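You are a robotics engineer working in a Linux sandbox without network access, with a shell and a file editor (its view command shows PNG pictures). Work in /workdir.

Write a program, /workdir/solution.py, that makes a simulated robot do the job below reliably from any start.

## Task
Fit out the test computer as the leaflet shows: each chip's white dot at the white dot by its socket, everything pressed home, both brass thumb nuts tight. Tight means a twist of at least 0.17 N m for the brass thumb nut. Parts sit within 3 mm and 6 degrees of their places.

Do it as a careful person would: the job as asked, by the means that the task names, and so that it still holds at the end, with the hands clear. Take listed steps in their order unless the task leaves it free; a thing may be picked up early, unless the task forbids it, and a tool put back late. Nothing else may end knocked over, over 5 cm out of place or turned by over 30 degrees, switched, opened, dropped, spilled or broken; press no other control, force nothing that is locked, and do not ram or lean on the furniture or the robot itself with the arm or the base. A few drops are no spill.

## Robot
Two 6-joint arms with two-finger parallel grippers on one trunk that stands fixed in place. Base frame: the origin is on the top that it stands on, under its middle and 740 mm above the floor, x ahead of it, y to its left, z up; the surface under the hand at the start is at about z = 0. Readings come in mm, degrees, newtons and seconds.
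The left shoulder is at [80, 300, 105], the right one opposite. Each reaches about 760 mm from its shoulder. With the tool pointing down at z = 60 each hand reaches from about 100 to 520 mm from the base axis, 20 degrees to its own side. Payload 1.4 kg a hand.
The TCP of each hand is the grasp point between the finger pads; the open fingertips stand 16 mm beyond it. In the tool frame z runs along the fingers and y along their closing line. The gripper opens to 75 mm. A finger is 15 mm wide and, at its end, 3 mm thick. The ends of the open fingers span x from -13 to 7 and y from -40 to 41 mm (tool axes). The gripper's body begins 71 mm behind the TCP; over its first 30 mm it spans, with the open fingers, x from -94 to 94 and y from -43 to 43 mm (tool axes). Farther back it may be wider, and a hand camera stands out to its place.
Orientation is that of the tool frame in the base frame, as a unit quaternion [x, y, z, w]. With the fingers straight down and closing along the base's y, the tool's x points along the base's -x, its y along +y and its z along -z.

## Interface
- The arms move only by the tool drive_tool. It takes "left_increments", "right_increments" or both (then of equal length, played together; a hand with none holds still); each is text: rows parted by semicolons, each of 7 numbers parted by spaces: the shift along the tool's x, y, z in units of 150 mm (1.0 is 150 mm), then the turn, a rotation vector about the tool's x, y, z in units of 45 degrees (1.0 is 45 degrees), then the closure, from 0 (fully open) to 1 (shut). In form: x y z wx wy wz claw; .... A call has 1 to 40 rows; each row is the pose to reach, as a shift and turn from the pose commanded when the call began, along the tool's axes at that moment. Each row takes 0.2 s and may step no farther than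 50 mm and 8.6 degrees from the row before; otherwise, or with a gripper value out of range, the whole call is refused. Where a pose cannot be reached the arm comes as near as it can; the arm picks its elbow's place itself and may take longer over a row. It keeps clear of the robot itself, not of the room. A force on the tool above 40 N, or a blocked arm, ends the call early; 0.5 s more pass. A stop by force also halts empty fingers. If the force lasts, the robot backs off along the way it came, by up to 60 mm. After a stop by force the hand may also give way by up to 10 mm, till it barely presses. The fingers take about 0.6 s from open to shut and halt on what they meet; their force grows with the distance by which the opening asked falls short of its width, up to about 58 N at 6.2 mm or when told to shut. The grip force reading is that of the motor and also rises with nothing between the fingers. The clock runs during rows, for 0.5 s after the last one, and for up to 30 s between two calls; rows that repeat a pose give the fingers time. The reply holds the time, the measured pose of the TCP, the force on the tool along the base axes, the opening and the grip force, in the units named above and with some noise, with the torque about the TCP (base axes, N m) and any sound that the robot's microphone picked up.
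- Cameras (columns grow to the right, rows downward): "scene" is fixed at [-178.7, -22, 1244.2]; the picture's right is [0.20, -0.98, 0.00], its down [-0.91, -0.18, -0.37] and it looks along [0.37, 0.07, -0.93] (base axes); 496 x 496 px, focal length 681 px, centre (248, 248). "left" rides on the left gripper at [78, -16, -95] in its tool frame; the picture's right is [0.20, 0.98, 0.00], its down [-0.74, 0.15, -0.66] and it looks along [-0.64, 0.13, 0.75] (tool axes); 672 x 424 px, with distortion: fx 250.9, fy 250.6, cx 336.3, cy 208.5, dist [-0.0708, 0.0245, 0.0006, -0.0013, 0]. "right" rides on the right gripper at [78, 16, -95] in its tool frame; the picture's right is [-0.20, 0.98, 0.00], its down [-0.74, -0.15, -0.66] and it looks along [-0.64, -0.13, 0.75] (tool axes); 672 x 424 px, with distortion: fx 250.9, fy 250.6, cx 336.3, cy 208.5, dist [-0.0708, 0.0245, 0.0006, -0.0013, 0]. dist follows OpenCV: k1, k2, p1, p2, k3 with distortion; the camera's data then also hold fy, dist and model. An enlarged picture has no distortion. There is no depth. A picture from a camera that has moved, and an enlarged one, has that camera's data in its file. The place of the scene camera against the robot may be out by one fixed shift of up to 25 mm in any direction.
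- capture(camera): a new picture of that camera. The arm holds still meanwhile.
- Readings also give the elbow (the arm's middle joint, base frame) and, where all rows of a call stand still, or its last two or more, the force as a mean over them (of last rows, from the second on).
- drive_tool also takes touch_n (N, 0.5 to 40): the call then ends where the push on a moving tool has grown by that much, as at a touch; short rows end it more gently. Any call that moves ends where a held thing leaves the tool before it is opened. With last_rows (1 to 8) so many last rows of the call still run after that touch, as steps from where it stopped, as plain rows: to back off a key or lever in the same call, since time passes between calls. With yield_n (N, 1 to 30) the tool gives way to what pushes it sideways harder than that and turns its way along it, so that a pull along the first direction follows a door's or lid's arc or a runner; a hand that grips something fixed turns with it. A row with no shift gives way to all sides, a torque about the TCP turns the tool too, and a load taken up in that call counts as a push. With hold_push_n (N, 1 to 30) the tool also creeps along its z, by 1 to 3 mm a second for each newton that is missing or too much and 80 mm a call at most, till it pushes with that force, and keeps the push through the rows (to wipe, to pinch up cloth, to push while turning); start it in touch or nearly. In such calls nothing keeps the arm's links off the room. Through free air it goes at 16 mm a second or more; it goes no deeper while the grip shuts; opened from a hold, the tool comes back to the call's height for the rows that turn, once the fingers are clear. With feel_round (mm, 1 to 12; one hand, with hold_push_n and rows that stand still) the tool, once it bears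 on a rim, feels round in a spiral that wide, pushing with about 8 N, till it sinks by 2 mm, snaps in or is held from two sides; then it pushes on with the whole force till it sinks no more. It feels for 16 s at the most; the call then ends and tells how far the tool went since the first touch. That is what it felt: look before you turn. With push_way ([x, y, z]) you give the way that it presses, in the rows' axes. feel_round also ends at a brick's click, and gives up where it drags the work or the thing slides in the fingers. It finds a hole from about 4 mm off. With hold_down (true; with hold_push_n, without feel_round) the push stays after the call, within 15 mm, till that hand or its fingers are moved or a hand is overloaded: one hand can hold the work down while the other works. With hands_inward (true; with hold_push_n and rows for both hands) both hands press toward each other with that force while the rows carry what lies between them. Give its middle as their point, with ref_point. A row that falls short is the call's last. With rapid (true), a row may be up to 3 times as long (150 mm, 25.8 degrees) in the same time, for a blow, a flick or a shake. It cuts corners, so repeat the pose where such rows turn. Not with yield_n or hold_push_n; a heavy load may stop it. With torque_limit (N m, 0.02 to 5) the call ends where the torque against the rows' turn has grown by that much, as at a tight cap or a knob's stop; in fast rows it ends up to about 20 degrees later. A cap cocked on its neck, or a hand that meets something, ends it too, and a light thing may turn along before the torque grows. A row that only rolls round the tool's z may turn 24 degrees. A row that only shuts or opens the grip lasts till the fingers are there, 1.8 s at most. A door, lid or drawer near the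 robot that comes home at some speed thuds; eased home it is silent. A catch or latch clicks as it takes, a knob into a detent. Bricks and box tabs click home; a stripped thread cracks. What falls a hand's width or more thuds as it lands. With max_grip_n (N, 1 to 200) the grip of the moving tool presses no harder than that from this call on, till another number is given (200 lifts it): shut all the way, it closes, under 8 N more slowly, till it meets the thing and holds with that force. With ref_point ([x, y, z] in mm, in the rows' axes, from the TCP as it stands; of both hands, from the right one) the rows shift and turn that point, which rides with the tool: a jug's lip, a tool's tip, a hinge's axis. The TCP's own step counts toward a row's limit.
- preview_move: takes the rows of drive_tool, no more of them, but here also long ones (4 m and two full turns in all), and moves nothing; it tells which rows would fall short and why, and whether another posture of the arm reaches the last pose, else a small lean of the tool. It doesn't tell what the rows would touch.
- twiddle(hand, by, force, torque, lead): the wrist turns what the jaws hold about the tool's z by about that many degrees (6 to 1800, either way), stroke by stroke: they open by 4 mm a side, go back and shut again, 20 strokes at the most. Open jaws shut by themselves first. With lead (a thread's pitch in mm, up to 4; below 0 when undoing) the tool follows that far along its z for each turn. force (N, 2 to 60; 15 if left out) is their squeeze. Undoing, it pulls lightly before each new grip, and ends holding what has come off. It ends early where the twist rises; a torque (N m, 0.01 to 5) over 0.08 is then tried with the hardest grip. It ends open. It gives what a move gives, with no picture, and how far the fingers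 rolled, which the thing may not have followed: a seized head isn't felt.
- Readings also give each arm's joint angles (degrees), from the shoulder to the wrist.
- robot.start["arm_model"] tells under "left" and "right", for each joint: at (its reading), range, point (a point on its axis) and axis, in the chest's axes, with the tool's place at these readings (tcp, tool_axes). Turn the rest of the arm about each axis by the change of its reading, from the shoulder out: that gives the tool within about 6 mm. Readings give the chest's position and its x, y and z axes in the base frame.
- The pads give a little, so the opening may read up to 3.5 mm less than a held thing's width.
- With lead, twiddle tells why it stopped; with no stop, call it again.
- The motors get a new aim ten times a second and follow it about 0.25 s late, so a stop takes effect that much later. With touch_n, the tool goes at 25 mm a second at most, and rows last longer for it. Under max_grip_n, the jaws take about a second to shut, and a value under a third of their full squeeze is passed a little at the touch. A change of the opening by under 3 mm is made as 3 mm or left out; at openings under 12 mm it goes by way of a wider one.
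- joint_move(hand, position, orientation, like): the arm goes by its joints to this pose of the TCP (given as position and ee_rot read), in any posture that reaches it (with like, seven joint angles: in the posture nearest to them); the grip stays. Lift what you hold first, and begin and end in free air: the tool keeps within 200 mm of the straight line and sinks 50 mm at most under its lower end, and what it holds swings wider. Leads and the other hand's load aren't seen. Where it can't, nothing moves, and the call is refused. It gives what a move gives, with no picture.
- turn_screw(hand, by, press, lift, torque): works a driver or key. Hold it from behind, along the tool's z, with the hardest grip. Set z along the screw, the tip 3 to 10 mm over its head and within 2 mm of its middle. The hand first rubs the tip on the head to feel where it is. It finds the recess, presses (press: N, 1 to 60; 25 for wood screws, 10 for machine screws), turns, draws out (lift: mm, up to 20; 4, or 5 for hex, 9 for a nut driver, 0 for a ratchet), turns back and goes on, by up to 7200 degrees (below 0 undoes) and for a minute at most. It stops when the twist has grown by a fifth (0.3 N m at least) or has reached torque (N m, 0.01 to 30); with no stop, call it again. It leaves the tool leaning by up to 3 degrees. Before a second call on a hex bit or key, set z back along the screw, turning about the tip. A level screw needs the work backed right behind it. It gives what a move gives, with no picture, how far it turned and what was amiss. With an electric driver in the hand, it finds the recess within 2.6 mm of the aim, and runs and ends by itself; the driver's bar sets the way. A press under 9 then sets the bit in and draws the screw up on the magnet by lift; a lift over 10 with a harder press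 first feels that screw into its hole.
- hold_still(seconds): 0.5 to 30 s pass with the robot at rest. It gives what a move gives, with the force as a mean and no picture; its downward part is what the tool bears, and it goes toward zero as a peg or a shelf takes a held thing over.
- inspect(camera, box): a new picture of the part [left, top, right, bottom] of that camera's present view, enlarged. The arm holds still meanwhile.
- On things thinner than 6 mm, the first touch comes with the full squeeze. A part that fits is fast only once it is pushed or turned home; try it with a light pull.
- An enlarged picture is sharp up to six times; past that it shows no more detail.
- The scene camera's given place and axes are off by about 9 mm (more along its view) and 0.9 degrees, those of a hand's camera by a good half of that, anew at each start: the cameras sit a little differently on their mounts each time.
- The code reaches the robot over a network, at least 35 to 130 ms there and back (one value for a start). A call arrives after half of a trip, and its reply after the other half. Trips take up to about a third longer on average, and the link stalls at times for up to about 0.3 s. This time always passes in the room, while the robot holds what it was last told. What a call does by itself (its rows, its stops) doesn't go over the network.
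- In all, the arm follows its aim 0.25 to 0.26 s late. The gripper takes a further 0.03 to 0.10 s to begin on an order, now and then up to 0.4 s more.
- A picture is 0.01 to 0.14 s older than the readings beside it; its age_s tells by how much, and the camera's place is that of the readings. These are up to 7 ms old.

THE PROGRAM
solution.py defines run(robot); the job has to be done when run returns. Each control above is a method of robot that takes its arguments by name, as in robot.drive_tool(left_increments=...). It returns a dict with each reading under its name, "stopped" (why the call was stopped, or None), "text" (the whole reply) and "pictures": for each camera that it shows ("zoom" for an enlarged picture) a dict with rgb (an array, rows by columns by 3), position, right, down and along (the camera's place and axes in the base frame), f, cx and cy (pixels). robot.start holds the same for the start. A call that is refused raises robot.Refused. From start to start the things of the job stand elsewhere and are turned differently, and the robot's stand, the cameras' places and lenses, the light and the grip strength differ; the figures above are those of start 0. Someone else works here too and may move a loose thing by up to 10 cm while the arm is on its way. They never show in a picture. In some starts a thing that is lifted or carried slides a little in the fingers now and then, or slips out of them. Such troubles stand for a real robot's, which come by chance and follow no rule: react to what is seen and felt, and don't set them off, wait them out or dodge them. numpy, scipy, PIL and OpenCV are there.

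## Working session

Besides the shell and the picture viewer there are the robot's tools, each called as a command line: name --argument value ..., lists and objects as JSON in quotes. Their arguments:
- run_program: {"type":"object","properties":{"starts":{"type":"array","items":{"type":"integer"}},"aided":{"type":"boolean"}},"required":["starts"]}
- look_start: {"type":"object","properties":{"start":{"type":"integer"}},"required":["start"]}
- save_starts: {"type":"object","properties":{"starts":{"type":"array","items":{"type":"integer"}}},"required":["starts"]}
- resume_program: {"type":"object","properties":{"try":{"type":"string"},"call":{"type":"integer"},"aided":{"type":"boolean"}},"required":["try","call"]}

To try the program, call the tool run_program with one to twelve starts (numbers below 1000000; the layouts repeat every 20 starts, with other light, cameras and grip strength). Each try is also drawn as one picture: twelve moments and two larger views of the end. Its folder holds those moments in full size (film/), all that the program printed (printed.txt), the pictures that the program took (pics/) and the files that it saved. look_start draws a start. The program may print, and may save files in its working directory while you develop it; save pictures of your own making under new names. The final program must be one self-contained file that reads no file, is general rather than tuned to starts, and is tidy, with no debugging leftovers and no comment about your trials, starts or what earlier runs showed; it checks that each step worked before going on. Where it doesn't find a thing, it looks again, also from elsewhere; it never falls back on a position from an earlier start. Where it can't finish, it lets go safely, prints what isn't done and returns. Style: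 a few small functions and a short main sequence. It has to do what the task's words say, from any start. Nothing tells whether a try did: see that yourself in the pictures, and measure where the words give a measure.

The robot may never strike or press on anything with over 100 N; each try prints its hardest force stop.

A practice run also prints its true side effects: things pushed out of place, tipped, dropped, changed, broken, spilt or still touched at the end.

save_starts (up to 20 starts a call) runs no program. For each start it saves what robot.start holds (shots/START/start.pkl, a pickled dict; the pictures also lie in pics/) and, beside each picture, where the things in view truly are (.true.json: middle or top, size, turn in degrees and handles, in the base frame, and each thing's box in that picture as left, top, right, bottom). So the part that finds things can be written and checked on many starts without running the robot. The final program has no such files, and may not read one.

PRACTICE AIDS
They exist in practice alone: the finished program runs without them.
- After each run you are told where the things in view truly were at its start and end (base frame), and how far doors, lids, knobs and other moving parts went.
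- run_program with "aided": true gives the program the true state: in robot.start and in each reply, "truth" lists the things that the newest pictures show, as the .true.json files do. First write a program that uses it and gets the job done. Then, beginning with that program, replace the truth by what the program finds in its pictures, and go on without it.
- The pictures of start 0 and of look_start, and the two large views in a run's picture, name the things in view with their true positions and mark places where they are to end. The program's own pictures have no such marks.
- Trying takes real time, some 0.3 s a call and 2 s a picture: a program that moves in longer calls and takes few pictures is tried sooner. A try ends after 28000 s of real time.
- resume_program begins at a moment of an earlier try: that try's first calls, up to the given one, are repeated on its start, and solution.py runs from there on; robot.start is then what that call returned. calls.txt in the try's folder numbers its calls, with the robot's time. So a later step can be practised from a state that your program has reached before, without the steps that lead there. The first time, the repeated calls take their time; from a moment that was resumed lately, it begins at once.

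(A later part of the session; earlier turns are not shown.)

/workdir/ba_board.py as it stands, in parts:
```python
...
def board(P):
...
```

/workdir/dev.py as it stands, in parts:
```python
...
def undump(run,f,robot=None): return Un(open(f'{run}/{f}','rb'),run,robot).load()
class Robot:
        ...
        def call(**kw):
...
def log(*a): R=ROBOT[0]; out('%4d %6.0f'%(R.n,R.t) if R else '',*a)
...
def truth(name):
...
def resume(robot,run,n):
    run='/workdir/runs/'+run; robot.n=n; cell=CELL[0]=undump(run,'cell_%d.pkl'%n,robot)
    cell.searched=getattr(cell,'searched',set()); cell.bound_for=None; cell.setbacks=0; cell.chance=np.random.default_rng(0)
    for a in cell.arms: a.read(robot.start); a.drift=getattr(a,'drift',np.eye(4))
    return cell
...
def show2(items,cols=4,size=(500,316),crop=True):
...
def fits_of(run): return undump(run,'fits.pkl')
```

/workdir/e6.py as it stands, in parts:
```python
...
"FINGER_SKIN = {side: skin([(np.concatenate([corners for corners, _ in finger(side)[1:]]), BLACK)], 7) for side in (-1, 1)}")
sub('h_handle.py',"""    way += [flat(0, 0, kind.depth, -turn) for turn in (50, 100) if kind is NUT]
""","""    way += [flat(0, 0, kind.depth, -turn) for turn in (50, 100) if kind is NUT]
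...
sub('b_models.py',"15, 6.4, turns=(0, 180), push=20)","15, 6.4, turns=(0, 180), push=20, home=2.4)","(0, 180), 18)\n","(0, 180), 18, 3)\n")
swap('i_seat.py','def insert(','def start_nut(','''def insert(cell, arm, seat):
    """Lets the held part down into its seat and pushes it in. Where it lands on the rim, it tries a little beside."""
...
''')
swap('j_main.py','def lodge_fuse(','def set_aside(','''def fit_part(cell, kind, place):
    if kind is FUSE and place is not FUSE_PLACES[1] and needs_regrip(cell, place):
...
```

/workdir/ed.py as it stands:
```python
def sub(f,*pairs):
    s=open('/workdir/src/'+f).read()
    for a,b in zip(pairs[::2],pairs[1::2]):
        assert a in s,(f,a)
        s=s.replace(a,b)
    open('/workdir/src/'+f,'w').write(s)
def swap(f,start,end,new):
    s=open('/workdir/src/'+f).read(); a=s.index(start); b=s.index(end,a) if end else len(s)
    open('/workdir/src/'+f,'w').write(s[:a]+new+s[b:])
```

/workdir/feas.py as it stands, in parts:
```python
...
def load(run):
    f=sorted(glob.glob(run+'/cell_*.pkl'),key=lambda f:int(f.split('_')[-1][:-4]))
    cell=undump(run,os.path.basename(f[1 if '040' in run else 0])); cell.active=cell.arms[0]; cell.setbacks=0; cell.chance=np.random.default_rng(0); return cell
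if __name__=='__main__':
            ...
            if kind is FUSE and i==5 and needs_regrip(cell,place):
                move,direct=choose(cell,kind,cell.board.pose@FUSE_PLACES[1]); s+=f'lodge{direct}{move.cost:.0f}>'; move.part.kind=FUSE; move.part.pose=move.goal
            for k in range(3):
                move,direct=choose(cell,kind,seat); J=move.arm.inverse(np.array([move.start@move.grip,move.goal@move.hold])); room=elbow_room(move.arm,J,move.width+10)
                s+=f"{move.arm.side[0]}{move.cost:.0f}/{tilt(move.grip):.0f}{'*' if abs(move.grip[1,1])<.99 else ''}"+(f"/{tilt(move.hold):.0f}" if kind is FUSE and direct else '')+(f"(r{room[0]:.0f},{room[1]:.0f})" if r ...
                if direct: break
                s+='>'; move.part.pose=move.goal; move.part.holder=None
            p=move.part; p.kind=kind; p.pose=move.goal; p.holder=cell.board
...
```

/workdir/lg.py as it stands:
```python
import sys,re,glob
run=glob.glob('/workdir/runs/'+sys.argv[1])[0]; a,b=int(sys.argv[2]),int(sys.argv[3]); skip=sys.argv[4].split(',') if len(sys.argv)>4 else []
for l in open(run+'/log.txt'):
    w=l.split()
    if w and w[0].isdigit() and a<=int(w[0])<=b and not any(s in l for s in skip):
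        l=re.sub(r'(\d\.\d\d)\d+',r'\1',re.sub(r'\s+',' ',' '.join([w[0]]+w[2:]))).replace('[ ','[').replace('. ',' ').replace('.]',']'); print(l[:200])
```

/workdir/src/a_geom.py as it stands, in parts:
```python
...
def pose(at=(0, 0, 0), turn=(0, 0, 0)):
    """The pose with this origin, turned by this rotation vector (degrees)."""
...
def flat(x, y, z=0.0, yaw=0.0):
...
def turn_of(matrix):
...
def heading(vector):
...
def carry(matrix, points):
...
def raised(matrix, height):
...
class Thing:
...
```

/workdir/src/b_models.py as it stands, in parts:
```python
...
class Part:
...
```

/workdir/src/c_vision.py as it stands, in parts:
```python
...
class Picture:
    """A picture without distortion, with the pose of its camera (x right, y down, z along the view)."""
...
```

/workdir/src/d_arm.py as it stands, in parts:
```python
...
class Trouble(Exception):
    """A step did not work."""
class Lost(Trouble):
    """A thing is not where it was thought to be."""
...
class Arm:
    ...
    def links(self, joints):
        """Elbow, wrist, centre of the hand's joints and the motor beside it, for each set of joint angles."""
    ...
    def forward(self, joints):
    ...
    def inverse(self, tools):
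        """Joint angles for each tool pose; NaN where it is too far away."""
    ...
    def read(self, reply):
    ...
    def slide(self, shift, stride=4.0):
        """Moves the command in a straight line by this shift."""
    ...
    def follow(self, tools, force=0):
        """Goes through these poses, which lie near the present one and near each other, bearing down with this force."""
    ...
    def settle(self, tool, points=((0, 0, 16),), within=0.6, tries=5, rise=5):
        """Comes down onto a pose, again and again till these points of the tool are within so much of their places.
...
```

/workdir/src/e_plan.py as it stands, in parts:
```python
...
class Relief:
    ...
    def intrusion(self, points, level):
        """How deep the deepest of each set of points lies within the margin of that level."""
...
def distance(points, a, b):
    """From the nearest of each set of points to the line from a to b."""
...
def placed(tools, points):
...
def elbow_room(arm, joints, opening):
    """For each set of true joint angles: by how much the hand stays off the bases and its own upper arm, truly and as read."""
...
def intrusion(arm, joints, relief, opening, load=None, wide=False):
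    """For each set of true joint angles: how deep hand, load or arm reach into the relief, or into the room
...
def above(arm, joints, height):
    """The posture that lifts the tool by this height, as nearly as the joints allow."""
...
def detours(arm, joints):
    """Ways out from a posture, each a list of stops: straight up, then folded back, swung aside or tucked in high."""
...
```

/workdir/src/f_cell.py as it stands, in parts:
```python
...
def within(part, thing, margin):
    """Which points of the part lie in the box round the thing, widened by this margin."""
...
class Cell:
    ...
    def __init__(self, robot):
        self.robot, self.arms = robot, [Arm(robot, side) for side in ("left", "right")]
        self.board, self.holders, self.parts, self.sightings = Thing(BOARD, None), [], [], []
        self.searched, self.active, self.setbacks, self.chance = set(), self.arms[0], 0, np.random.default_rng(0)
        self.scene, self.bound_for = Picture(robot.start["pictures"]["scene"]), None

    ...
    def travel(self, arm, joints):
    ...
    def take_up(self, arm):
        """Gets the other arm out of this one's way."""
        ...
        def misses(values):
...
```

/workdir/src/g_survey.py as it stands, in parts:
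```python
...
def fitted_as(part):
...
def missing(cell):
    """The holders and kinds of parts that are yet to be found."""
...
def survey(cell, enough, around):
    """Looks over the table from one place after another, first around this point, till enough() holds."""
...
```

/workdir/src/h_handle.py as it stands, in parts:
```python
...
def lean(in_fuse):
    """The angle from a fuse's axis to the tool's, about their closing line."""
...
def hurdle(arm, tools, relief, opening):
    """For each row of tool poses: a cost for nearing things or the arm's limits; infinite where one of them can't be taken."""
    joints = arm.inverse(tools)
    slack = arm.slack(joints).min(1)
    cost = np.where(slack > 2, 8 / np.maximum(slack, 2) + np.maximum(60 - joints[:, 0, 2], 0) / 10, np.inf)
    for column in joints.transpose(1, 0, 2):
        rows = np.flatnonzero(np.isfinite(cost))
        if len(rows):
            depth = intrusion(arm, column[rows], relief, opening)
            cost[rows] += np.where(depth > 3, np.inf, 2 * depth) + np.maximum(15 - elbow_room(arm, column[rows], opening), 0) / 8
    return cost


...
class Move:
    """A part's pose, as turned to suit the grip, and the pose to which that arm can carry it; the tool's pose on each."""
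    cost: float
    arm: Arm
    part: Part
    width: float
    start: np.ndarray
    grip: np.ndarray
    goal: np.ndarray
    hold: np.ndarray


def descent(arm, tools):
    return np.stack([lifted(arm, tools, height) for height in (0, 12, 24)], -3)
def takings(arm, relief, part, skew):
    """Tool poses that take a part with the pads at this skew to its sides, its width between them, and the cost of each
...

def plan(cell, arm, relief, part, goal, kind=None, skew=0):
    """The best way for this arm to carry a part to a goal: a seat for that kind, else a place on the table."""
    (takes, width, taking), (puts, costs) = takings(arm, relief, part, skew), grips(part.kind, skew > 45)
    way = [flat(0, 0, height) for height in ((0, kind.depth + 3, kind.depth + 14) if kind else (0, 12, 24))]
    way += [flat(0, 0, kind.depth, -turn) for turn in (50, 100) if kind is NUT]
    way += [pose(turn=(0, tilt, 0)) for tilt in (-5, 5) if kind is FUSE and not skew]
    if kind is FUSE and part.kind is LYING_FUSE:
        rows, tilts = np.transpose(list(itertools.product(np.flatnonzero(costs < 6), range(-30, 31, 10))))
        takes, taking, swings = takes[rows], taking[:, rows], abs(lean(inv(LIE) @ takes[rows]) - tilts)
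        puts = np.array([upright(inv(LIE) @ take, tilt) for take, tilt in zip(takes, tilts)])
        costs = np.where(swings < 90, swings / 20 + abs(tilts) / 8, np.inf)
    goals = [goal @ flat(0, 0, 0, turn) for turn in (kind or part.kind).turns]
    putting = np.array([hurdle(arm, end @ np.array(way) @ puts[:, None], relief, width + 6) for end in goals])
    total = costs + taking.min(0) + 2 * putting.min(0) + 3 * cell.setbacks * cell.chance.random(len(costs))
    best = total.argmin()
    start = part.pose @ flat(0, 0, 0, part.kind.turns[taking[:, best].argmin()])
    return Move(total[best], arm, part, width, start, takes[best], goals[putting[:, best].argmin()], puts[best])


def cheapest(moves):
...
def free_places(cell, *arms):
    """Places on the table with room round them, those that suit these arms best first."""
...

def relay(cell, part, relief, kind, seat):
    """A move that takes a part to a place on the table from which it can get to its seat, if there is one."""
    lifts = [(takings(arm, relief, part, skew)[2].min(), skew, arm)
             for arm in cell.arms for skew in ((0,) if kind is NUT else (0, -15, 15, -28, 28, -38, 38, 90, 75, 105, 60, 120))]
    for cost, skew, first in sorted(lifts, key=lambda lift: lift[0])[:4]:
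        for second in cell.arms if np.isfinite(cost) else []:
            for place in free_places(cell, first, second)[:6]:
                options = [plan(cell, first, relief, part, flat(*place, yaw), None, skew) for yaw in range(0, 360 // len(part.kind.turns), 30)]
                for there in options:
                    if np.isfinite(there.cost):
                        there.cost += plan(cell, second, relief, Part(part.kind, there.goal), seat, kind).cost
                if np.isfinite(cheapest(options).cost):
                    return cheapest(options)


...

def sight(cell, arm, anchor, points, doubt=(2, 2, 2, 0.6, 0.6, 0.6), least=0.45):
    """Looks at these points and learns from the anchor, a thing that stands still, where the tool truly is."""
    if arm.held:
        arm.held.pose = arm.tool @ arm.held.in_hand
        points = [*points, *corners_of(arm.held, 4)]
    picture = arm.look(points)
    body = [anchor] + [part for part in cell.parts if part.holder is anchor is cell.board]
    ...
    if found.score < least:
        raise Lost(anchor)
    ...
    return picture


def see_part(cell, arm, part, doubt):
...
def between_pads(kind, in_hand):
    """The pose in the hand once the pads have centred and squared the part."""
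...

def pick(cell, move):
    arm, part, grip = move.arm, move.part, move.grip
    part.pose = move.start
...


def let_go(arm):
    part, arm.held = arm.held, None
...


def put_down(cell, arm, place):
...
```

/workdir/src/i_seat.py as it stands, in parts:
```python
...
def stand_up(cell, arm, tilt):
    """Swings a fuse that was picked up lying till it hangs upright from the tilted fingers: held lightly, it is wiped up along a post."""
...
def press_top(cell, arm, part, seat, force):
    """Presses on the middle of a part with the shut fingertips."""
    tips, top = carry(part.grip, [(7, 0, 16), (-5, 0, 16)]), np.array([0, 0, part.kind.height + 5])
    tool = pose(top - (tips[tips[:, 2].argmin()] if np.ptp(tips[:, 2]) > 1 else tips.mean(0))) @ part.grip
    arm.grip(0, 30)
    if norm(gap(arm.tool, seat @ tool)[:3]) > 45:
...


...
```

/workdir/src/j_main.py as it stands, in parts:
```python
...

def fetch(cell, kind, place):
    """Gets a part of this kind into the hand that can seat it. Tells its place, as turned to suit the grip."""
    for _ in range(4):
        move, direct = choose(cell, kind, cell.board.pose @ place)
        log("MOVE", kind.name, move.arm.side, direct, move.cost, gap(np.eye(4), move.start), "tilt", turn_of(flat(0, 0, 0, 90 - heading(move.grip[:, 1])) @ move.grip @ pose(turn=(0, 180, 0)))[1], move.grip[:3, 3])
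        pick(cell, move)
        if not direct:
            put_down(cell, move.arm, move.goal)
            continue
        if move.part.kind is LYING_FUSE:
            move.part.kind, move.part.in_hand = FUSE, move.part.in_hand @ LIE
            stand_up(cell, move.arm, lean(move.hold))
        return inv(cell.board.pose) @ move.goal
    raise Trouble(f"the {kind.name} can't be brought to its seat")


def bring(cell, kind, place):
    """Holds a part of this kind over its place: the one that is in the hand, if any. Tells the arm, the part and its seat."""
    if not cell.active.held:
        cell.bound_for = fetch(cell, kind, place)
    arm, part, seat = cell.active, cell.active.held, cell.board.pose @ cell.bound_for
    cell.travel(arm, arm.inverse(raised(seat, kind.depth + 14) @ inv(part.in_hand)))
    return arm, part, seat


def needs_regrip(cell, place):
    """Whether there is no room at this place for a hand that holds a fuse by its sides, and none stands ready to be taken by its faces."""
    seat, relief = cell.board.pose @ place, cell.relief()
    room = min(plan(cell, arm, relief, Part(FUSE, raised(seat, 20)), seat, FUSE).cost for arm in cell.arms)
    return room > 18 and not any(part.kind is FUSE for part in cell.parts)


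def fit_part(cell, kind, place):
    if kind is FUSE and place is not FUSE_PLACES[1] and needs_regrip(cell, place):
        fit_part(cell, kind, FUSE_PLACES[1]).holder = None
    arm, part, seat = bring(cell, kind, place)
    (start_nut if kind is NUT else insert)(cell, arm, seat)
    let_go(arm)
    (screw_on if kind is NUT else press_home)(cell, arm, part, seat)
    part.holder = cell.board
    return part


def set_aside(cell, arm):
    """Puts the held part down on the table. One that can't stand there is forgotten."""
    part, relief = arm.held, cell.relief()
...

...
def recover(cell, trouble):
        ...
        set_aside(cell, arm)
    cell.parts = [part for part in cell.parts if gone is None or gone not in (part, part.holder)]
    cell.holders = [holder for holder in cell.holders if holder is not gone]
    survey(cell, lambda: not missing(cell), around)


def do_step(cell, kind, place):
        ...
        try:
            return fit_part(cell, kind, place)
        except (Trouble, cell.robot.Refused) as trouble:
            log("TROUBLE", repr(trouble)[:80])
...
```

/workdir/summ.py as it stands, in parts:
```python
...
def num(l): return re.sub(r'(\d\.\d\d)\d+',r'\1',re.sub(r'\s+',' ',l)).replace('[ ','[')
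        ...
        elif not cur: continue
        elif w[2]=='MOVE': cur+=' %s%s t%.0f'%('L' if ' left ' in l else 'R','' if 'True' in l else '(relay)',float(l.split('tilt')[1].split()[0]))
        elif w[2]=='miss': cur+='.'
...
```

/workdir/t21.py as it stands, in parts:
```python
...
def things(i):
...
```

```bash
cd /workdir; cat > e7.py <<'E'
from ed import *
sub('h_handle.py',"np.maximum(15 - elbow_room(arm, column[rows], opening), 0) / 8","np.maximum(6 - elbow_room(arm, column[rows], opening) / 3, 0) ** 2")
sub('h_handle.py','''    hold: np.ndarray

''','''    hold: np.ndarray
    direct: bool = False

''',"goals[putting[:, best].argmin()], puts[best])","goals[putting[:, best].argmin()], puts[best], kind is not None)")
swap('h_handle.py','def relay(','def sight(','''def resting_on(tool, point):
    """The tool's pose, shifted so that its shut fingertips rest on this point."""
    tips = carry(tool, list(itertools.product((7, -5), (-2.6, 2.6), (16,))))
    return pose(point - tips[tips[:, 2] < tips[:, 2].min() + 1].mean(0)) @ tool


def drags(cell, relief, part):
    """Moves that draw a loose part into the open under the shut fingertips, in a way that does not tip it."""
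    kind, body, moves = part.kind, carry(part.pose, part.kind.skin), []
    top = carry(part.pose, (*kind.middle, kind.height - 0.5))
    tilts = np.array(list(itertools.product(range(0, 360, 15), (-20, 0, 20), (-38, -20, 0, 15, 30))))
    tools = np.array([resting_on(flat(0, 0, 0, yaw) @ pose(turn=(bank, 0, 0)) @ pose(turn=(0, 180 + tilt, 0)), top) for yaw, bank, tilt in tilts])
    starts = [hurdle(arm, descent(arm, tools), relief, 0) + abs(tilts[:, 1:]).sum(1) / 15 for arm in cell.arms]
    for bearing, length in itertools.product(range(0, 360, 20), (35, 70)):
        shift = flat(0, 0, 0, bearing)[:3, 0] * length
        rubs = relief.intrusion(body + np.linspace(0, shift, 15)[:, None] + (0, 0, 1), 0)
        if rubs.max() > rubs[0] or any(2.2 * kind.height * abs(shift @ part.pose[:3, :2]) / length > (kind.length, kind.width)):
            continue
        goal = flat(*(part.pose[:2, 3] + shift[:2]), 0, heading(part.pose[:, 0]))
        after = min(takings(arm, relief, Part(kind, goal), 0)[2].min() for arm in cell.arms) + relief.intrusion(carry(goal, kind.skin), 2) / 4
        for arm, start in zip(cell.arms, starts):
            rows = np.argsort(start)[:30]
            costs = start[rows] + hurdle(arm, np.array([pose(shift * k / 3) for k in (1, 2, 3)]) @ tools[rows, None], relief, 0) / 2
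            grip = inv(part.pose) @ tools[rows[costs.argmin()]]
            moves.append(Move(3 + costs.min() + min(after, 16) / 2, arm, part, 0, part.pose, grip, pose(shift) @ part.pose, grip))
    return moves


def relays(cell, relief, part, kind, seat):
    """Moves that take a part to a place on the table from which it can get to its seat."""
    lifts = [(takings(arm, relief, part, skew)[2].min(), skew, arm)
             for arm in cell.arms for skew in ((0,) if kind is NUT else (0, -15, 15, -28, 28, -38, 38, 90, 75, 105, 60, 120))]
    lifts.sort(key=lambda lift: lift[0])
    moves = drags(cell, relief, part) if part.holder is None and lifts[0][0] > 8 - 3 * cell.setbacks else []
    for cost, skew, first in lifts[:4]:
        for second in cell.arms if np.isfinite(cost) else []:
            for place in free_places(cell, first, second)[:6]:
                options = [plan(cell, first, relief, part, flat(*place, yaw), None, skew) for yaw in range(0, 360 // len(part.kind.turns), 30)]
                for there in options:
                    if np.isfinite(there.cost):
                        there.cost += plan(cell, second, relief, Part(part.kind, there.goal), seat, kind).cost
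                if np.isfinite(cheapest(options).cost):
                    return moves + options
    return moves


def choose(cell, kind, seat):
    """The move that brings a part of this kind to its seat, or else nearer to it."""
    parts = [part for part in cell.parts if fitted_as(part) is kind and part.holder is not cell.board]
    reliefs = {part: cell.relief(part) for part in [part for part in parts if within(part, Thing(kind.shape, seat), 2).any()] or parts}
    moves = [plan(cell, arm, relief, part, seat, kind, 90 * (part.kind is FUSE)) for arm in cell.arms for part, relief in reliefs.items()]
    if moves and cheapest(moves).cost > 14 and kind not in (MEMORY, *CARDS):
        moves += [move for part, relief in reliefs.items() for move in relays(cell, relief, part, kind, seat)]
    if not moves or cheapest(moves).cost == np.inf:
        raise Trouble(f"no {kind.name} lies where it can be taken")
    return cheapest(moves)


''')
swap('h_handle.py','def pick(','def let_go(','''def approach(cell, move, opening):
    """Brings the hand by sight to just above its grip on the part. Tells the way up from there."""
    arm, part, grip = move.arm, move.part, move.grip
    part.pose = move.start
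    cell.take_up(arm)
    arm.grip(opening)
    cell.travel(arm, above(arm, arm.inverse(part.pose @ grip), 60))
    see_part(cell, arm, part, 5)
    arm.drift = cell.shift(part.holder or part, inv(arm.drift)) @ arm.drift
    way = descent(arm, part.pose @ grip)
    rise = (way[1] - way[0])[:3, 3] / 12
    arm.settle(way[1], tries=1)
    with contextlib.suppress(Lost):
        see_part(cell, arm, part, 1)
    arm.settle(pose(5 * rise) @ part.pose @ grip, within=0.8)
    return rise


def drag(cell, move):
    arm, shift = move.arm, (move.goal - move.start)[:3, 3]
    rise = approach(cell, move, 0)
    tools = [pose(shift * share) @ move.part.pose @ move.grip for share in np.linspace(0, 1, 15)]
    arm.slide(-6 * rise, 2)
    arm.follow(tools, 4)
    log("dragged", gap(tools[-1], arm.tool), arm.force, truth(move.part.kind.name.split()[-1]))
    arm.slide((0, 0, 40))
    look_for(cell, move.part, move.goal[:3, 3])


def pick(cell, move):
    arm, part, grip = move.arm, move.part, move.grip
    way, relief = descent(arm, move.start @ grip)[None], cell.relief(part)
    rise = approach(cell, move, move.width + next((play - 4 for play in (32, 24) if hurdle(arm, way, relief, move.width + play)[0] < 2), 10))
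    arm.slide(-5 * rise, 2)
    with contextlib.suppress(Lost):
        see_part(cell, arm, part, 1)
    if norm(gap(arm.tool, part.pose @ grip)[:3]) > 6:
        raise Trouble(f"the fingers do not get round the {part.kind.name}")
    arm.grip(0, 50)
    log("gripped", gap(between_pads(part.kind, inv(arm.tool) @ part.pose), inv(grip)), arm.width)
    if not 0.15 * move.width < arm.width < move.width + 3:
        raise Lost(part)
    arm.held, part.holder, part.in_hand = part, None, between_pads(part.kind, inv(arm.tool) @ part.pose)
    arm.slide(24 * rise)


''')
open('src/g_survey.py','a').write('''

def look_for(cell, gone, around):
    """Forgets where a thing was, with all that was in it, and finds whatever is missing."""
    cell.parts = [part for part in cell.parts if gone is None or gone not in (part, part.holder)]
    cell.holders = [holder for holder in cell.holders if holder is not gone]
    survey(cell, lambda: not missing(cell), around)
''')
sub('i_seat.py','''    tips, top = carry(part.grip, [(7, 0, 16), (-5, 0, 16)]), np.array([0, 0, part.kind.height + 5])
    tool = pose(top - (tips[tips[:, 2].argmin()] if np.ptp(tips[:, 2]) > 1 else tips.mean(0))) @ part.grip
''','''    top = np.array([0, 0, part.kind.height + 5])
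    tool = resting_on(part.grip, top)
''')
swap('j_main.py','def fetch(','def bring(','''def fetch(cell, kind, place):
    """Gets a part of this kind into the hand that can seat it. Tells its place, as turned to suit the grip."""
    for _ in range(5):
        move = choose(cell, kind, cell.board.pose @ place)
        log("MOVE", kind.name, move.arm.side, move.direct, "grip" if move.width else "DRAG", move.cost, gap(np.eye(4), move.start), (move.goal - move.start)[:2, 3], "tilt", turn_of(flat(0, 0, 0, 90 - heading(move.grip[:, 1])) @ move.grip @ pose(turn=(0, 180, 0)))[1], move.grip[:3, 3])
        (pick if move.width else drag)(cell, move)
        if move.direct:
            if move.part.kind is LYING_FUSE:
                move.part.kind, move.part.in_hand = FUSE, move.part.in_hand @ LIE
                stand_up(cell, move.arm, lean(move.hold))
            return inv(cell.board.pose) @ move.goal
        if move.width:
            put_down(cell, move.arm, move.goal)
    raise Trouble(f"the {kind.name} can't be brought to its seat")


''')
sub('j_main.py','''    cell.parts = [part for part in cell.parts if gone is None or gone not in (part, part.holder)]
    cell.holders = [holder for holder in cell.holders if holder is not gone]
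    survey(cell, lambda: not missing(cell), around)
''','''    look_for(cell, gone, around)
''')
E
python e7.py
python - <<'E'
s=open('/workdir/feas.py').read()
s=s.replace("move,direct=choose(cell,kind,cell.board.pose@FUSE_PLACES[1]); s+=f'lodge{direct}{move.cost:.0f}>'","move=choose(cell,kind,cell.board.pose@FUSE_PLACES[1]); s+=f'lodge{move.direct}{move.cost:.0f}>'")
s=s.replace("move,direct=choose(cell,kind,seat); J","move=choose(cell,kind,seat); direct=move.direct; s+='DRAG%s'%(move.goal-move.start)[:2,3].round(0) if not move.width else ''; J")
s=s.replace("s+='>'; move.part.pose=move.goal;","s+='>'; move.part.pose=move.goal if move.width else flat(*move.goal[:2,3],0,heading(move.goal[:,0]));")
open('/workdir/feas.py','w').write(s)
s=open('/workdir/summ.py').read()
s=s.replace("'' if 'True' in l else '(relay)'","'' if 'True' in l else '(DRAG)' if 'DRAG' in l else '(relay)'")
open('/workdir/summ.py','w').write(s)
E
M=5 N=8 python feas.py '040_*' '041_*'
```

```text
040_start0 fus:l6/-38/20 fus:DRAG[ 12. -69.]l6/0*>r9/-30/-30 hea:l1/-0 7s
040_start1 fus:lodgeTrue4>l4/-0*/-0 fus:l12/-0>l4/-38/10 hea:l7/-30*>l1/-0 9s
040_start10 fus:lodgeTrue3>l4/-0*/-0 fus:FAIL hea:l10/20*>l1/-0 8s
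040_start12 fus:l6/20/-20 fus:l17/-30*>l4/-30/-0 hea:l5/-30>l1/-0 11s
040_start14 fus:lodgeTrue4>l4/-0*/-0 fus:l8/15/20 hea:l3/-10 2s
040_start16 fus:l11/20/30 fus:FAIL hea:l3/-10 1s
040_start7 fus:r5/-30/-0 fus:l9/-0*>l4/-30/-0 hea:l1/-0 8s
040_start8 fus:lodgeFalse9>l6/10*/10 fus:l12/-30*>l5/-0/-0 hea:l1/-0 7s
041_start10 fus:lodgeTrue3>l4/-0*/-0 fus:FAIL hea:l9/20*>l1/-0 10s
041_start11 fus:DRAG[ 12. -69.]l7/-0*>l7/-0/-20 fus:DRAG[27. 22.]l30/29*(r6,28)>l9/20/20 hea:l3/-10 11s
041_start13 fus:r5/-38/-0 fus:l4/-38/-0 hea:l1/-0 3s
041_start15 fus:lodgeTrue7>l4/-0*/-0 fus:l14/-38*>l7/-0/10 hea:l19/27*>l1/-0 9s
041_start16 fus:r9/-30/-30 fus:l15/30>r4/-30/-0 hea:l3/-10 6s
041_start17 fus:l5/30/-20 fus:l4/-38/-0 hea:l1/-0 2s
041_start19 fus:lodgeTrue4>l4/-0*/-0 fus:l4/-38/10 hea:l1/-0 2s
041_start2 fus:l5/24/-20 fus:l18/15>l9/15/20 hea:l2/10 4s
041_start3 fus:lodgeTrue6>l4/-0*/-0 fus:l12/27*>l4/-38/10 hea:l1/-0 6s
041_start4 fus:l7/-20/-20 fus:l9/20/20 hea:l7/-20*>l1/-0 6s
041_start5 fus:l7/24/-20 fus:l9/-30/-30 hea:l2/-10 3s
041_start9 fus:DRAG[ 35. -61.]l8/15*>l6/27/-20 fus:DRAG[-70.   0.]l11/5*>l11/-20*>l4/-38/-0 hea:l1/-0 18s
```

```bash
cd /workdir; cat > t49.py <<'E'
from feas import *
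from t21 import things
for run in '040_start10 041_start10 055_start10 040_start16 041_start16 040_start1 040_start12 040_start14 041_start15'.split():
    cell=load('runs/'+run); n=int(run.split('start')[1]); print(run,[(t['centre'],t['foot_top_z'],t['yaw'],t['tilt']) for t in things(n) if 'fuse' in t['name'] and t['foot_top_z'][1]>6])
    for p in cell.parts:
        if p.kind is LYING_FUSE:
            b=carry(p.pose,p.kind.skin)
            if b[:,2].max()>6 or b[:,2].min()<-1: print('    ',b.mean(0),b[:,2].min().round(1),b[:,2].max().round(1),gap(np.eye(4),p.pose)[3:],'tilt %.0f'%np.degrees(np.arccos(p.pose[2,2])),'sunk',cell.relief(p).intrusion(b,0).round(1),p.seen_from is None, 'drags',sorted(round(m.cost) for m in drags(cell,cell.relief(p),p) if m.cost<99)[:3])
E
python t49.py; sed -n '/^def resting(/,/^def alone/p' src/g_survey.py
```

```text
040_start10 [([227.0, 492.0, 4.0], [-2.0, 11.0], -166.0, 68)]
041_start10 [([227.0, 492.0, 4.0], [-2.0, 11.0], -166.0, 68)]
     [237.98 496.72  -4.54] -8.1 -0.7 [ 10.2    8.8  -75.63] tilt 13 sunk 11.3 True drags []
055_start10 [([227.0, 492.0, 4.0], [-2.0, 11.0], -166.0, 68)]
     [235.68 491.3    4.44] -0.2 8.9 [ 14.7   12.13 -75.63] tilt 18 sunk 0.2 True drags [5, 5, 5]
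040_start16 [([482.0, -5.0, 11.0], [8.0, 13.0], 159.0, 90)]
041_start16 [([482.0, -5.0, 11.0], [8.0, 13.0], 159.0, 90)]
     [489.36 -10.43  10.24] 7.6 12.6 [  -5.29    0.12 -112.17] tilt 4 sunk 0.5 True drags [7, 7, 7]
040_start1 [([359.0, 486.0, 6.0], [0.0, 12.0], 92.0, 89)]
     [350.86 490.15   5.48] 0.5 10.2 [  -4.63   28.81 -173.97] tilt 19 sunk 0.1 True drags [5, 11, 11]
040_start12 [([395.0, 259.0, 9.0], [6.0, 11.0], 137.0, 90)]
     [407.98 259.96   8.24] 5.8 10.4 [  -2.23   -2.81 -133.67] tilt 3 sunk 0.2 True drags [5, 5, 5]
040_start14 [([352.0, 514.0, 9.0], [6.0, 11.0], -11.0, 90)]
     [352.86 517.53   8.49] 5.1 11.4 [ 8.92 -3.11 79.57] tilt 9 sunk 0.2 True drags [5, 5, 5]
041_start15 [([415.0, 595.0, 9.0], [6.0, 11.0], 28.0, 90)]
     [407.54 600.38   8.29] 5.9 10.4 [  4.92  -2.78 118.87] tilt 5 sunk 0.1 True drags [5, 6, 6]
def resting(relief, part, eye):
    """The poses along the line of sight in which a part would rest on what is there, the nearest to this one first."""
    ray = part.pose[:3, 3] - eye
    shifts = np.outer(np.arange(-25, 25, 0.25), ray / -ray[2])
    sunk = np.r_[False, relief.intrusion(carry(part.pose, part.kind.skin) + shifts[1:, None], 0) > 0.3, True]
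    return [pose(shift) @ part.pose for shift in sorted(shifts[np.diff(sunk.astype(int)) > 0], key=norm)]


def alone(relief, part):
```

```bash
cd /workdir; python lg.py 055_start10 343 353 held | cut -c1-170; python - <<'E'
from dev import *
F=fits_of(glob.glob('/workdir/runs/055_start10')[0]); L=[i for i,d in enumerate(F) if d['pic'].call and 344<=d['pic'].call[0]<=352]
show2([('055_start10',i) for i in L],3,(560,400),False)
E
```

```text
343 fit#239 sight BOARD 0.87 n=305 [-0.4 -0.1 -0.3 0.2 0.1 -0.1] 0.1s
343 fit#240 see_seated fuse 0.86 n=82 [-0.1 -0 -0.7 -0.5 0.1 0.1] 0.0s
343 seen at seat 0.86 -0.67 [-0.07 -0.02 -0.68 -0.51 0.11 0.07]
343 CHECKPOINT
343 STEP 6 fuse
343 MOVE fuse left True 4.51 [233.46 501.62 4.29 14.67 12.14 -75.47] tilt 14.99 [-1.63 0 17.05]
346 fit#241 sight fuse 0.81 n=139 [-0.1 1.7 -2.1 0.1 -0 0.8] 0.3s
348 fit#242 sight fuse 0.73 n=112 [0 -0.2 0.2 0.1 -0.1 0.3] 0.2s
351 fit#243 sight fuse 0.69 n=112 [0.3 -0 0.1 -0 -0.1 0.1] 0.2s
352 gripped [1.02 -0 -3.93 0 0.25 -0 ] 0.0
352 TROUBLE Lost('the fuse is not where it was')
```

View /workdir/v/a.png

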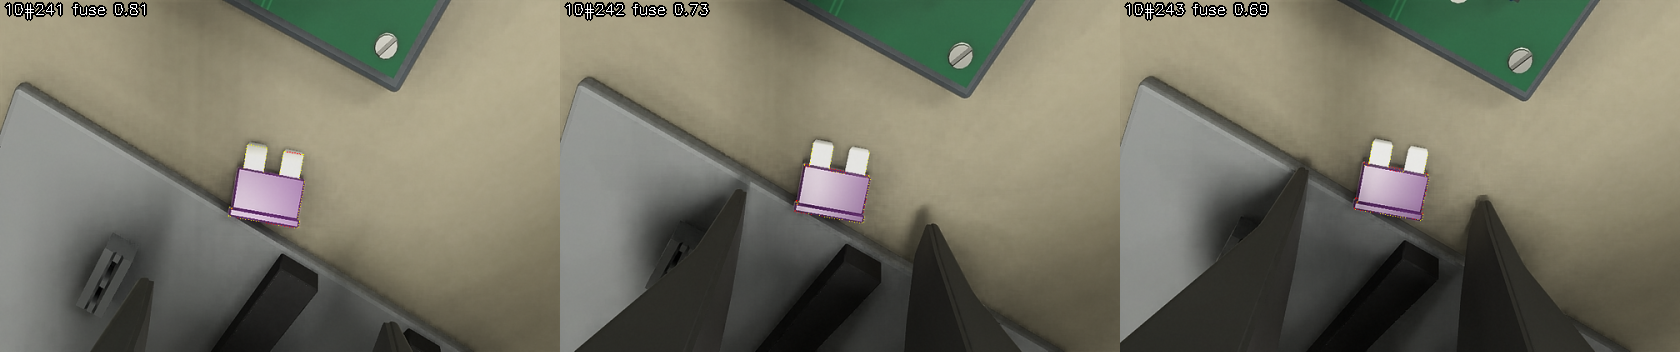

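```bash
cd /workdir; cat > e8.py <<'E'
from ed import *
sub('h_handle.py','''def plan(cell, arm''','''def awkward(cell, part):
    """A cost for taking a part where that has failed before, or a fuse that lies aslant."""
    return 8 * sum(norm(miss - part.pose[:3, 3]) < 12 for miss in cell.misses) + 15 * (part.kind is LYING_FUSE and part.pose[2, 2] < 0.98)


def plan(cell, arm''',"+ 3 * cell.setbacks * cell.chance.random(len(costs))","+ awkward(cell, part) + 3 * cell.setbacks * cell.chance.random(len(costs))",
"lifts[0][0] > 8 - 3 * cell.setbacks","lifts[0][0] + awkward(cell, part) > 8",
"""    way, relief = descent(arm, move.start @ grip)[None], cell.relief(part)
""","""    way, relief = descent(arm, move.start @ grip)[None], cell.relief(part)
    cell.misses.append(move.start[:3, 3])
""","""    arm.held, part.holder, part.in_hand = part, None, between""","""    cell.misses.pop()
    arm.held, part.holder, part.in_hand = part, None, between""",
"""    if not moves or cheapest(moves).cost == np.inf:
        raise Trouble(f"no {kind.name} lies where it can be taken")
""","""    if not moves:
        raise Trouble(f"no {kind.name} is in sight")
    if cheapest(moves).cost == np.inf:
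        raise Lost(parts[cell.setbacks % len(parts)])
""")
sub('f_cell.py',"self.scene, self.bound_for = Picture(robot.start[\"pictures\"][\"scene\"]), None","self.scene, self.bound_for, self.misses = Picture(robot.start[\"pictures\"][\"scene\"]), None, []")
swap('j_main.py','def bring(','def set_aside(','''def bring(cell, kind, place):
    """Holds a part of this kind over its place: the one in the hand, if it is bound for there. Tells the arm, the part and its seat."""
    if cell.active.held and (cell.bound_for is None or norm(gap(cell.bound_for, place)[:3]) > 1):
        set_aside(cell, cell.active)
    if not cell.active.held:
        cell.bound_for = None
        cell.bound_for = fetch(cell, kind, place)
    arm, part, seat = cell.active, cell.active.held, cell.board.pose @ cell.bound_for
    cell.travel(arm, arm.inverse(raised(seat, kind.depth + 14) @ inv(part.in_hand)))
    return arm, part, seat


def needs_regrip(cell, place):
    """Whether there is no room at this place for a hand that holds a fuse by its sides, and none stands ready to be taken by its faces."""
    seat, relief = cell.board.pose @ place, cell.relief()
    room = min(plan(cell, arm, relief, Part(FUSE, raised(seat, 20)), seat, FUSE).cost for arm in cell.arms)
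    return room > 18 and not any(part.kind is FUSE for part in cell.parts)


def fit_part(cell, kind, place):
    arm, part, seat = bring(cell, kind, place)
    (start_nut if kind is NUT else insert)(cell, arm, seat)
    let_go(arm)
    (screw_on if kind is NUT else press_home)(cell, arm, part, seat)
    part.holder = cell.board
    return part


''')
sub('j_main.py',"""            return fit_part(cell, kind, place)
""","""            if place is FUSE_PLACES[0] and needs_regrip(cell, place):
                fit_part(cell, kind, FUSE_PLACES[1]).holder = None
            return fit_part(cell, kind, place)
""")
E
python e8.py; sed -i "s/cell.searched=getattr(cell,'searched',set());/cell.misses=[]; cell.searched=getattr(cell,'searched',set());/" dev.py; sed -i "s/cell.setbacks=0; cell.chance/cell.setbacks=0; cell.misses=[]; cell.chance/" feas.py
grep -h "NO ROUTE" runs/055_start0/log.txt runs/055_start11/log.txt | cut -c1-200; python lg.py 055_start11 336 350 held,fit# | cut -c1-200
```

```text
 243    492 NO ROUTE right [  0.1  -19.82  85.06  69.83  90.02   0.05] [-69.48  52.54  43.5   54.64  51.65 -89.32]
 246    502 NO ROUTE right [  0.02 -16.08  75.49  75.41  90.     0.1 ] [-69.48  52.54  43.5   54.64  51.65 -89.32]
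 249    510 NO ROUTE right [ -0.01 -11.39  63.94  82.12  89.94  -0.02] [-69.48  52.54  43.5   54.64  51.65 -89.32]
 252    520 NO ROUTE right [-0.14 -4.66 49.11 87.75 89.78 -0.07] [-69.48  52.54  43.5   54.64  51.65 -89.32]
 348    712 NO ROUTE left [-126.87    2.56  127.07   65.88   93.09   -9.77] [67.91 24.94 98.95 61.94 75.94 67.19]
 349    719 NO ROUTE left [-127.05   -0.04  123.82   71.95   93.03   -9.86] [-42.65   7.42 121.96  55.25 104.49 -72.06]
336 seen at seat 0.92 0.77 [0.09 0.26 0.73 0.03 -1.24 -0.21]
336 CHECKPOINT
336 STEP 6 fuse
336 MOVE fuse left False 21.31 [-49.85 406.05 -0.18 -0.11 0.08 40.3 ] tilt 14.99 [8.71 1.57 17.05]
347 gripped [2.97 -0.28 -3.44 3.91 0.2 -14.48] 17.9
348 NO ROUTE left [-126.87 2.56 127.07 65.88 93.09 -9.77] [67.91 24.94 98.95 61.94 75.94 67.19]
348 TROUBLE Trouble('there is no clear way')
349 NO ROUTE left [-127.05 -0.04 123.82 71.95 93.03 -9.86] [-42.65 7.42 121.96 55.25 104.49 -72.06]
```

```bash
cd /workdir; cat > t50.py <<'E'
from feas import *
def parts_of(arm,joints,relief,opening,wide):
    tools,(elbow,wrist,centre,motor)=arm.forward(joints),arm.links(joints)
    tips,rest=(np.concatenate([part[side]+(0,side*opening/2,0) for side in(-1,1)]) for part in(TIP_SKIN,FINGER_SKIN))
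    fine,hand=placed(tools,tips),placed(tools,np.r_[rest,BODY_SKIN]); bones=np.stack([*np.linspace(elbow,wrist,5),centre,motor],1)
    d=[5*relief.intrusion(fine,2*wide),relief.intrusion(hand,1+wide),relief.intrusion(bones,3),(12 if wide else 1)-elbow_room(arm,joints,opening)]
    other=np.array([*[(arm.foot.real,arm.foot.imag,z) for z in(0,SHOULDER[1])],*arm.links(PARKED)[:3],*carry(arm.forward(PARKED),[(40,0,-100),(0,0,0)])])*(1,-1,1)
    d+=[np.max([78-distance(hand[:,::12],a,b) for a,b in zip(other,other[1:])],0),np.max([120-distance(bones,a,b) for a,b in zip(other,other[1:])],0)]
    return np.maximum(np.array(d).T,0).round(0)
for run,n,side,start,goal,w in (('055_start0',241,1,[0.1,-19.82,85.06,69.83,90.02,0.05],[-69.48,52.54,43.5,54.64,51.65,-89.32],42),('055_start11',336,0,[-126.87,2.56,127.07,65.88,93.09,-9.77],[67.91,24.94,98.95,61.94,75.94,67.19],18)):
    cell=undump('runs/'+run,f'cell_{n}.pkl'); arm=cell.arms[side]; relief=cell.relief(); print(run,arm.limits.tolist())
    for name,J in (('start',start),('goal',goal)):
        J=np.array(J); print(name,arm.forward(J)[:3,3])
        for way in detours(arm,J)[::1]:
            W=[J,*way]; P=np.concatenate([np.linspace(a,b,12) for a,b in zip(W,W[1:])]); far=norm(arm.forward(P)[:,:3,3]-arm.forward(J)[:3,3],axis=1)>45
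            print('   ',way[-1].round(0),parts_of(arm,P[~far],relief,w,0).max(0),parts_of(arm,P[far],relief,w,1).max(0) if far.any() else '')
E
python t50.py | cut -c1-130
```

```text
055_start0 [[-148.0, 173.0], [-88.0, 118.0], [2.0, 175.0], [-88.0, 88.0], [2.0, 178.0], [-118.0, 118.0]]
start [ 326.31 -300.45  309.33]
    [  0. -20.  85.  70.  90.   0.] [0. 0. 0. 0. 0. 0.] 
    [  0. -32.  85.  70.  90.   0.] [0. 0. 0. 0. 0. 0.] [0. 0. 0. 0. 0. 0.]
    [  0. -20.  85.  70.  90.   0.] [0. 0. 0. 0. 0. 0.] 
    [  0. -16.  75.  76.  90.   0.] [0. 0. 0. 0. 0. 0.] 
    [  0. -28.  75.  76.  90.   0.] [0. 0. 0. 0. 0. 0.] [0. 0. 0. 0. 0. 0.]
    [  0. -20.  85.  70.  90.   0.] [0. 0. 0. 0. 0. 0.] 
    [ 0. -9. 58. 85. 90.  0.] [0. 0. 0. 0. 0. 0.] [0. 0. 0. 0. 0. 0.]
    [  0. -21.  58.  85.  90.   0.] [0. 0. 0. 0. 0. 0.] [0. 0. 0. 0. 0. 0.]
    [  0. -20.  85.  70.  90.   0.] [0. 0. 0. 0. 0. 0.] [0. 0. 0. 0. 0. 0.]
    [  0. -34.  85.  70.  90.   0.] [0. 0. 0. 0. 0. 0.] [0. 0. 0. 0. 0. 0.]
    [  0. -46.  85.  70.  90.   0.] [0. 0. 0. 0. 0. 0.] [0. 0. 0. 0. 0. 0.]
    [  0. -20.  85.  70.  90.   0.] [0. 0. 0. 0. 0. 0.] [0. 0. 0. 0. 0. 0.]
    [-25. -20.  85.  70.  90.   0.] [0. 0. 0. 0. 0. 0.] [0. 0. 0. 0. 0. 0.]
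    [ 25. -20.  85.  70.  90.   0.] [0. 0. 0. 0. 0. 0.] [0. 0. 0. 0. 0. 0.]
    [  0. -20.  85.  70.  90.   0.] [0. 0. 0. 0. 0. 0.] [0. 0. 0. 0. 0. 0.]
goal [331.86 230.89  97.19]
    [-69.  53.  44.  55.  52. -89.] [ 0.  0.  0.  0.  0. 29.] 
    [-69.  41.  44.  55.  52. -89.] [ 0.  0.  0.  0.  0. 38.] [ 0.  0.  0.  0.  6. 37.]
    [-69. -20.  85.  70.  52. -89.] [ 0.  0.  0.  0.  0. 30.] [ 0.  0.  0.  0.  0. 14.]
    [-69.  55.  33.  63.  52. -89.] [ 0.  0.  0.  0.  0. 43.] 
    [-69.  43.  33.  63.  52. -89.] [ 0.  0.  0.  0.  0. 45.] [ 0.  0.  0.  0. 12. 45.]
    [-69. -20.  85.  70.  52. -89.] [ 0.  0.  0.  0.  0. 43.] [ 0.  0.  0.  0.  0. 35.]
    [-69.  45.  44.  55.  52. -89.] [ 0.  0.  0.  0.  0. 38.] [ 0.  0.  0.  0.  0. 38.]
    [-69.  33.  44.  55.  52. -89.] [ 0.  0.  0.  0.  0. 38.] [ 0.  0.  0.  0. 17. 38.]
    [-69. -20.  85.  70.  52. -89.] [ 0.  0.  0.  0.  0. 38.] [ 0.  0.  0.  0.  0. 38.]
    [-69.  39.  44.  55.  52. -89.] [ 0.  0.  0.  0.  0. 38.] [ 0.  0.  0.  0.  9. 37.]
    [-69.  27.  44.  55.  52. -89.] [ 0.  0.  0.  0.  0. 38.] [ 0.  0.  0.  0. 19. 37.]
    [-69. -20.  85.  70.  52. -89.] [ 0.  0.  0.  0.  0. 38.] [ 0.  0.  0.  0.  9. 37.]
    [-94. -20.  85.  70.  52. -89.] [ 0.  0.  0.  0.  0. 38.] [  0. 587. 607.   0.  66.  38.]
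    [-44. -20.  85.  70.  52. -89.] [ 0.  0.  0.  0.  0. 38.] [ 0.  0.  0.  0.  9. 37.]
    [-69. -20.  85.  70.  90.   0.] [ 0.  0.  0.  0.  0. 38.] [ 0.  0.  0.  0.  9. 37.]
055_start11 [[-148.0, 173.0], [-88.0, 118.0], [2.0, 175.0], [-88.0, 88.0], [2.0, 178.0], [-118.0, 118.0]]
start [-44.87 412.47  39.46]
    [-127.    3.  127.   66.   93.  -10.] [0. 0. 0. 0. 0. 0.] 
    [-127.   -9.  127.   66.   93.  -10.] [0. 0. 0. 0. 0. 0.] 
    [-127.  -20.   85.   70.   93.  -10.] [0. 0. 0. 0. 0. 0.] [  0.   0. 713.   0.   0.   0.]
    [-127.    0.  123.   72.   93.  -10.] [0. 0. 0. 0. 0. 0.] 
    [-127.  -12.  123.   72.   93.  -10.] [0. 0. 0. 0. 0. 0.] [0. 0. 0. 0. 0. 0.]
    [-127.  -20.   85.   70.   93.  -10.] [0. 0. 0. 0. 0. 0.] [0. 0. 0. 0. 0. 0.]
    [-127.   -2.  117.   80.   93.  -10.] [0. 0. 0. 0. 0. 0.] [0. 0. 0. 0. 0. 0.]
    [-127.  -14.  117.   80.   93.  -10.] [0. 0. 0. 0. 0. 0.] [0. 0. 0. 0. 0. 0.]
    [-127.  -20.   85.   70.   93.  -10.] [0. 0. 0. 0. 0. 0.] [0. 0. 0. 0. 0. 0.]
    [-127.   -3.  107.   89.   93.  -10.] [0. 0. 0. 0. 0. 0.] [0. 0. 0. 0. 0. 0.]
    [-127.  -15.  107.   89.   93.  -10.] [0. 0. 0. 0. 0. 0.] [0. 0. 0. 0. 0. 0.]
    [-127.  -20.   85.   70.   93.  -10.] [0. 0. 0. 0. 0. 0.] [0. 0. 0. 0. 0. 0.]
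    [-152.  -20.   85.   70.   93.  -10.] [0. 0. 0. 0. 0. 0.] [0. 0. 0. 0. 0. 0.]
    [-102.  -20.   85.   70.   93.  -10.] [0. 0. 0. 0. 0. 0.] [  0. 678. 659.   0.   0.   0.]
    [-127.  -20.   85.   70.   90.    0.] [0. 0. 0. 0. 0. 0.] [0. 0. 0. 0. 0. 0.]
goal [109.57 -34.18  35.13]
    [68. 25. 99. 62. 76. 67.] [0. 0. 0. 0. 0. 0.] 
    [68. 13. 99. 62. 76. 67.] [0. 0. 0. 0. 0. 0.] [  0. 733.   0.   0.   0.   0.]
    [ 68. -20.  85.  70.  76.  67.] [0. 0. 0. 0. 0. 0.] [  0. 726.   0.   0.   0.   0.]
    [68. 23. 95. 67. 76. 67.] [0. 0. 0. 0. 0. 0.] 
    [68. 11. 95. 67. 76. 67.] [0. 0. 0. 0. 0. 0.] [  0. 727.   0.   0.   0.   0.]
    [ 68. -20.  85.  70.  76.  67.] [0. 0. 0. 0. 0. 0.] [  0. 725.   0.   0.   0.   0.]
    [68. 22. 89. 75. 76. 67.] [0. 0. 0. 0. 0. 0.] [  0. 722.   0.   0.   0.   0.]
    [68. 10. 89. 75. 76. 67.] [0. 0. 0. 0. 0. 0.] [  0. 722.   0.   0.   0.   0.]
    [ 68. -20.  85.  70.  76.  67.] [0. 0. 0. 0. 0. 0.] [  0. 722.   0.   0.   0.   0.]
    [68. 21. 79. 86. 76. 67.] [0. 0. 0. 0. 0. 0.] [  0. 721.   0.   0.   0.   0.]
    [68.  9. 79. 86. 76. 67.] [0. 0. 0. 0. 0. 0.] [  0. 721.   0.   0.   0.   0.]
    [ 68. -20.  85.  70.  76.  67.] [0. 0. 0. 0. 0. 0.] [  0. 721.   0.   0.   0.   0.]
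    [ 43. -20.  85.  70.  76.  67.] [0. 0. 0. 0. 0. 0.] [  0. 721.   0.   0.   0.   0.]
    [ 93. -20.  85.  70.  76.  67.] [0. 0. 0. 0. 0. 0.] [3913.  761.  647.    0.    0.    0.]
    [ 68. -20.  85.  70.  90.   0.] [0. 0. 0. 0. 0. 0.] [  0. 721.   0.   0.   0.   0.]
```

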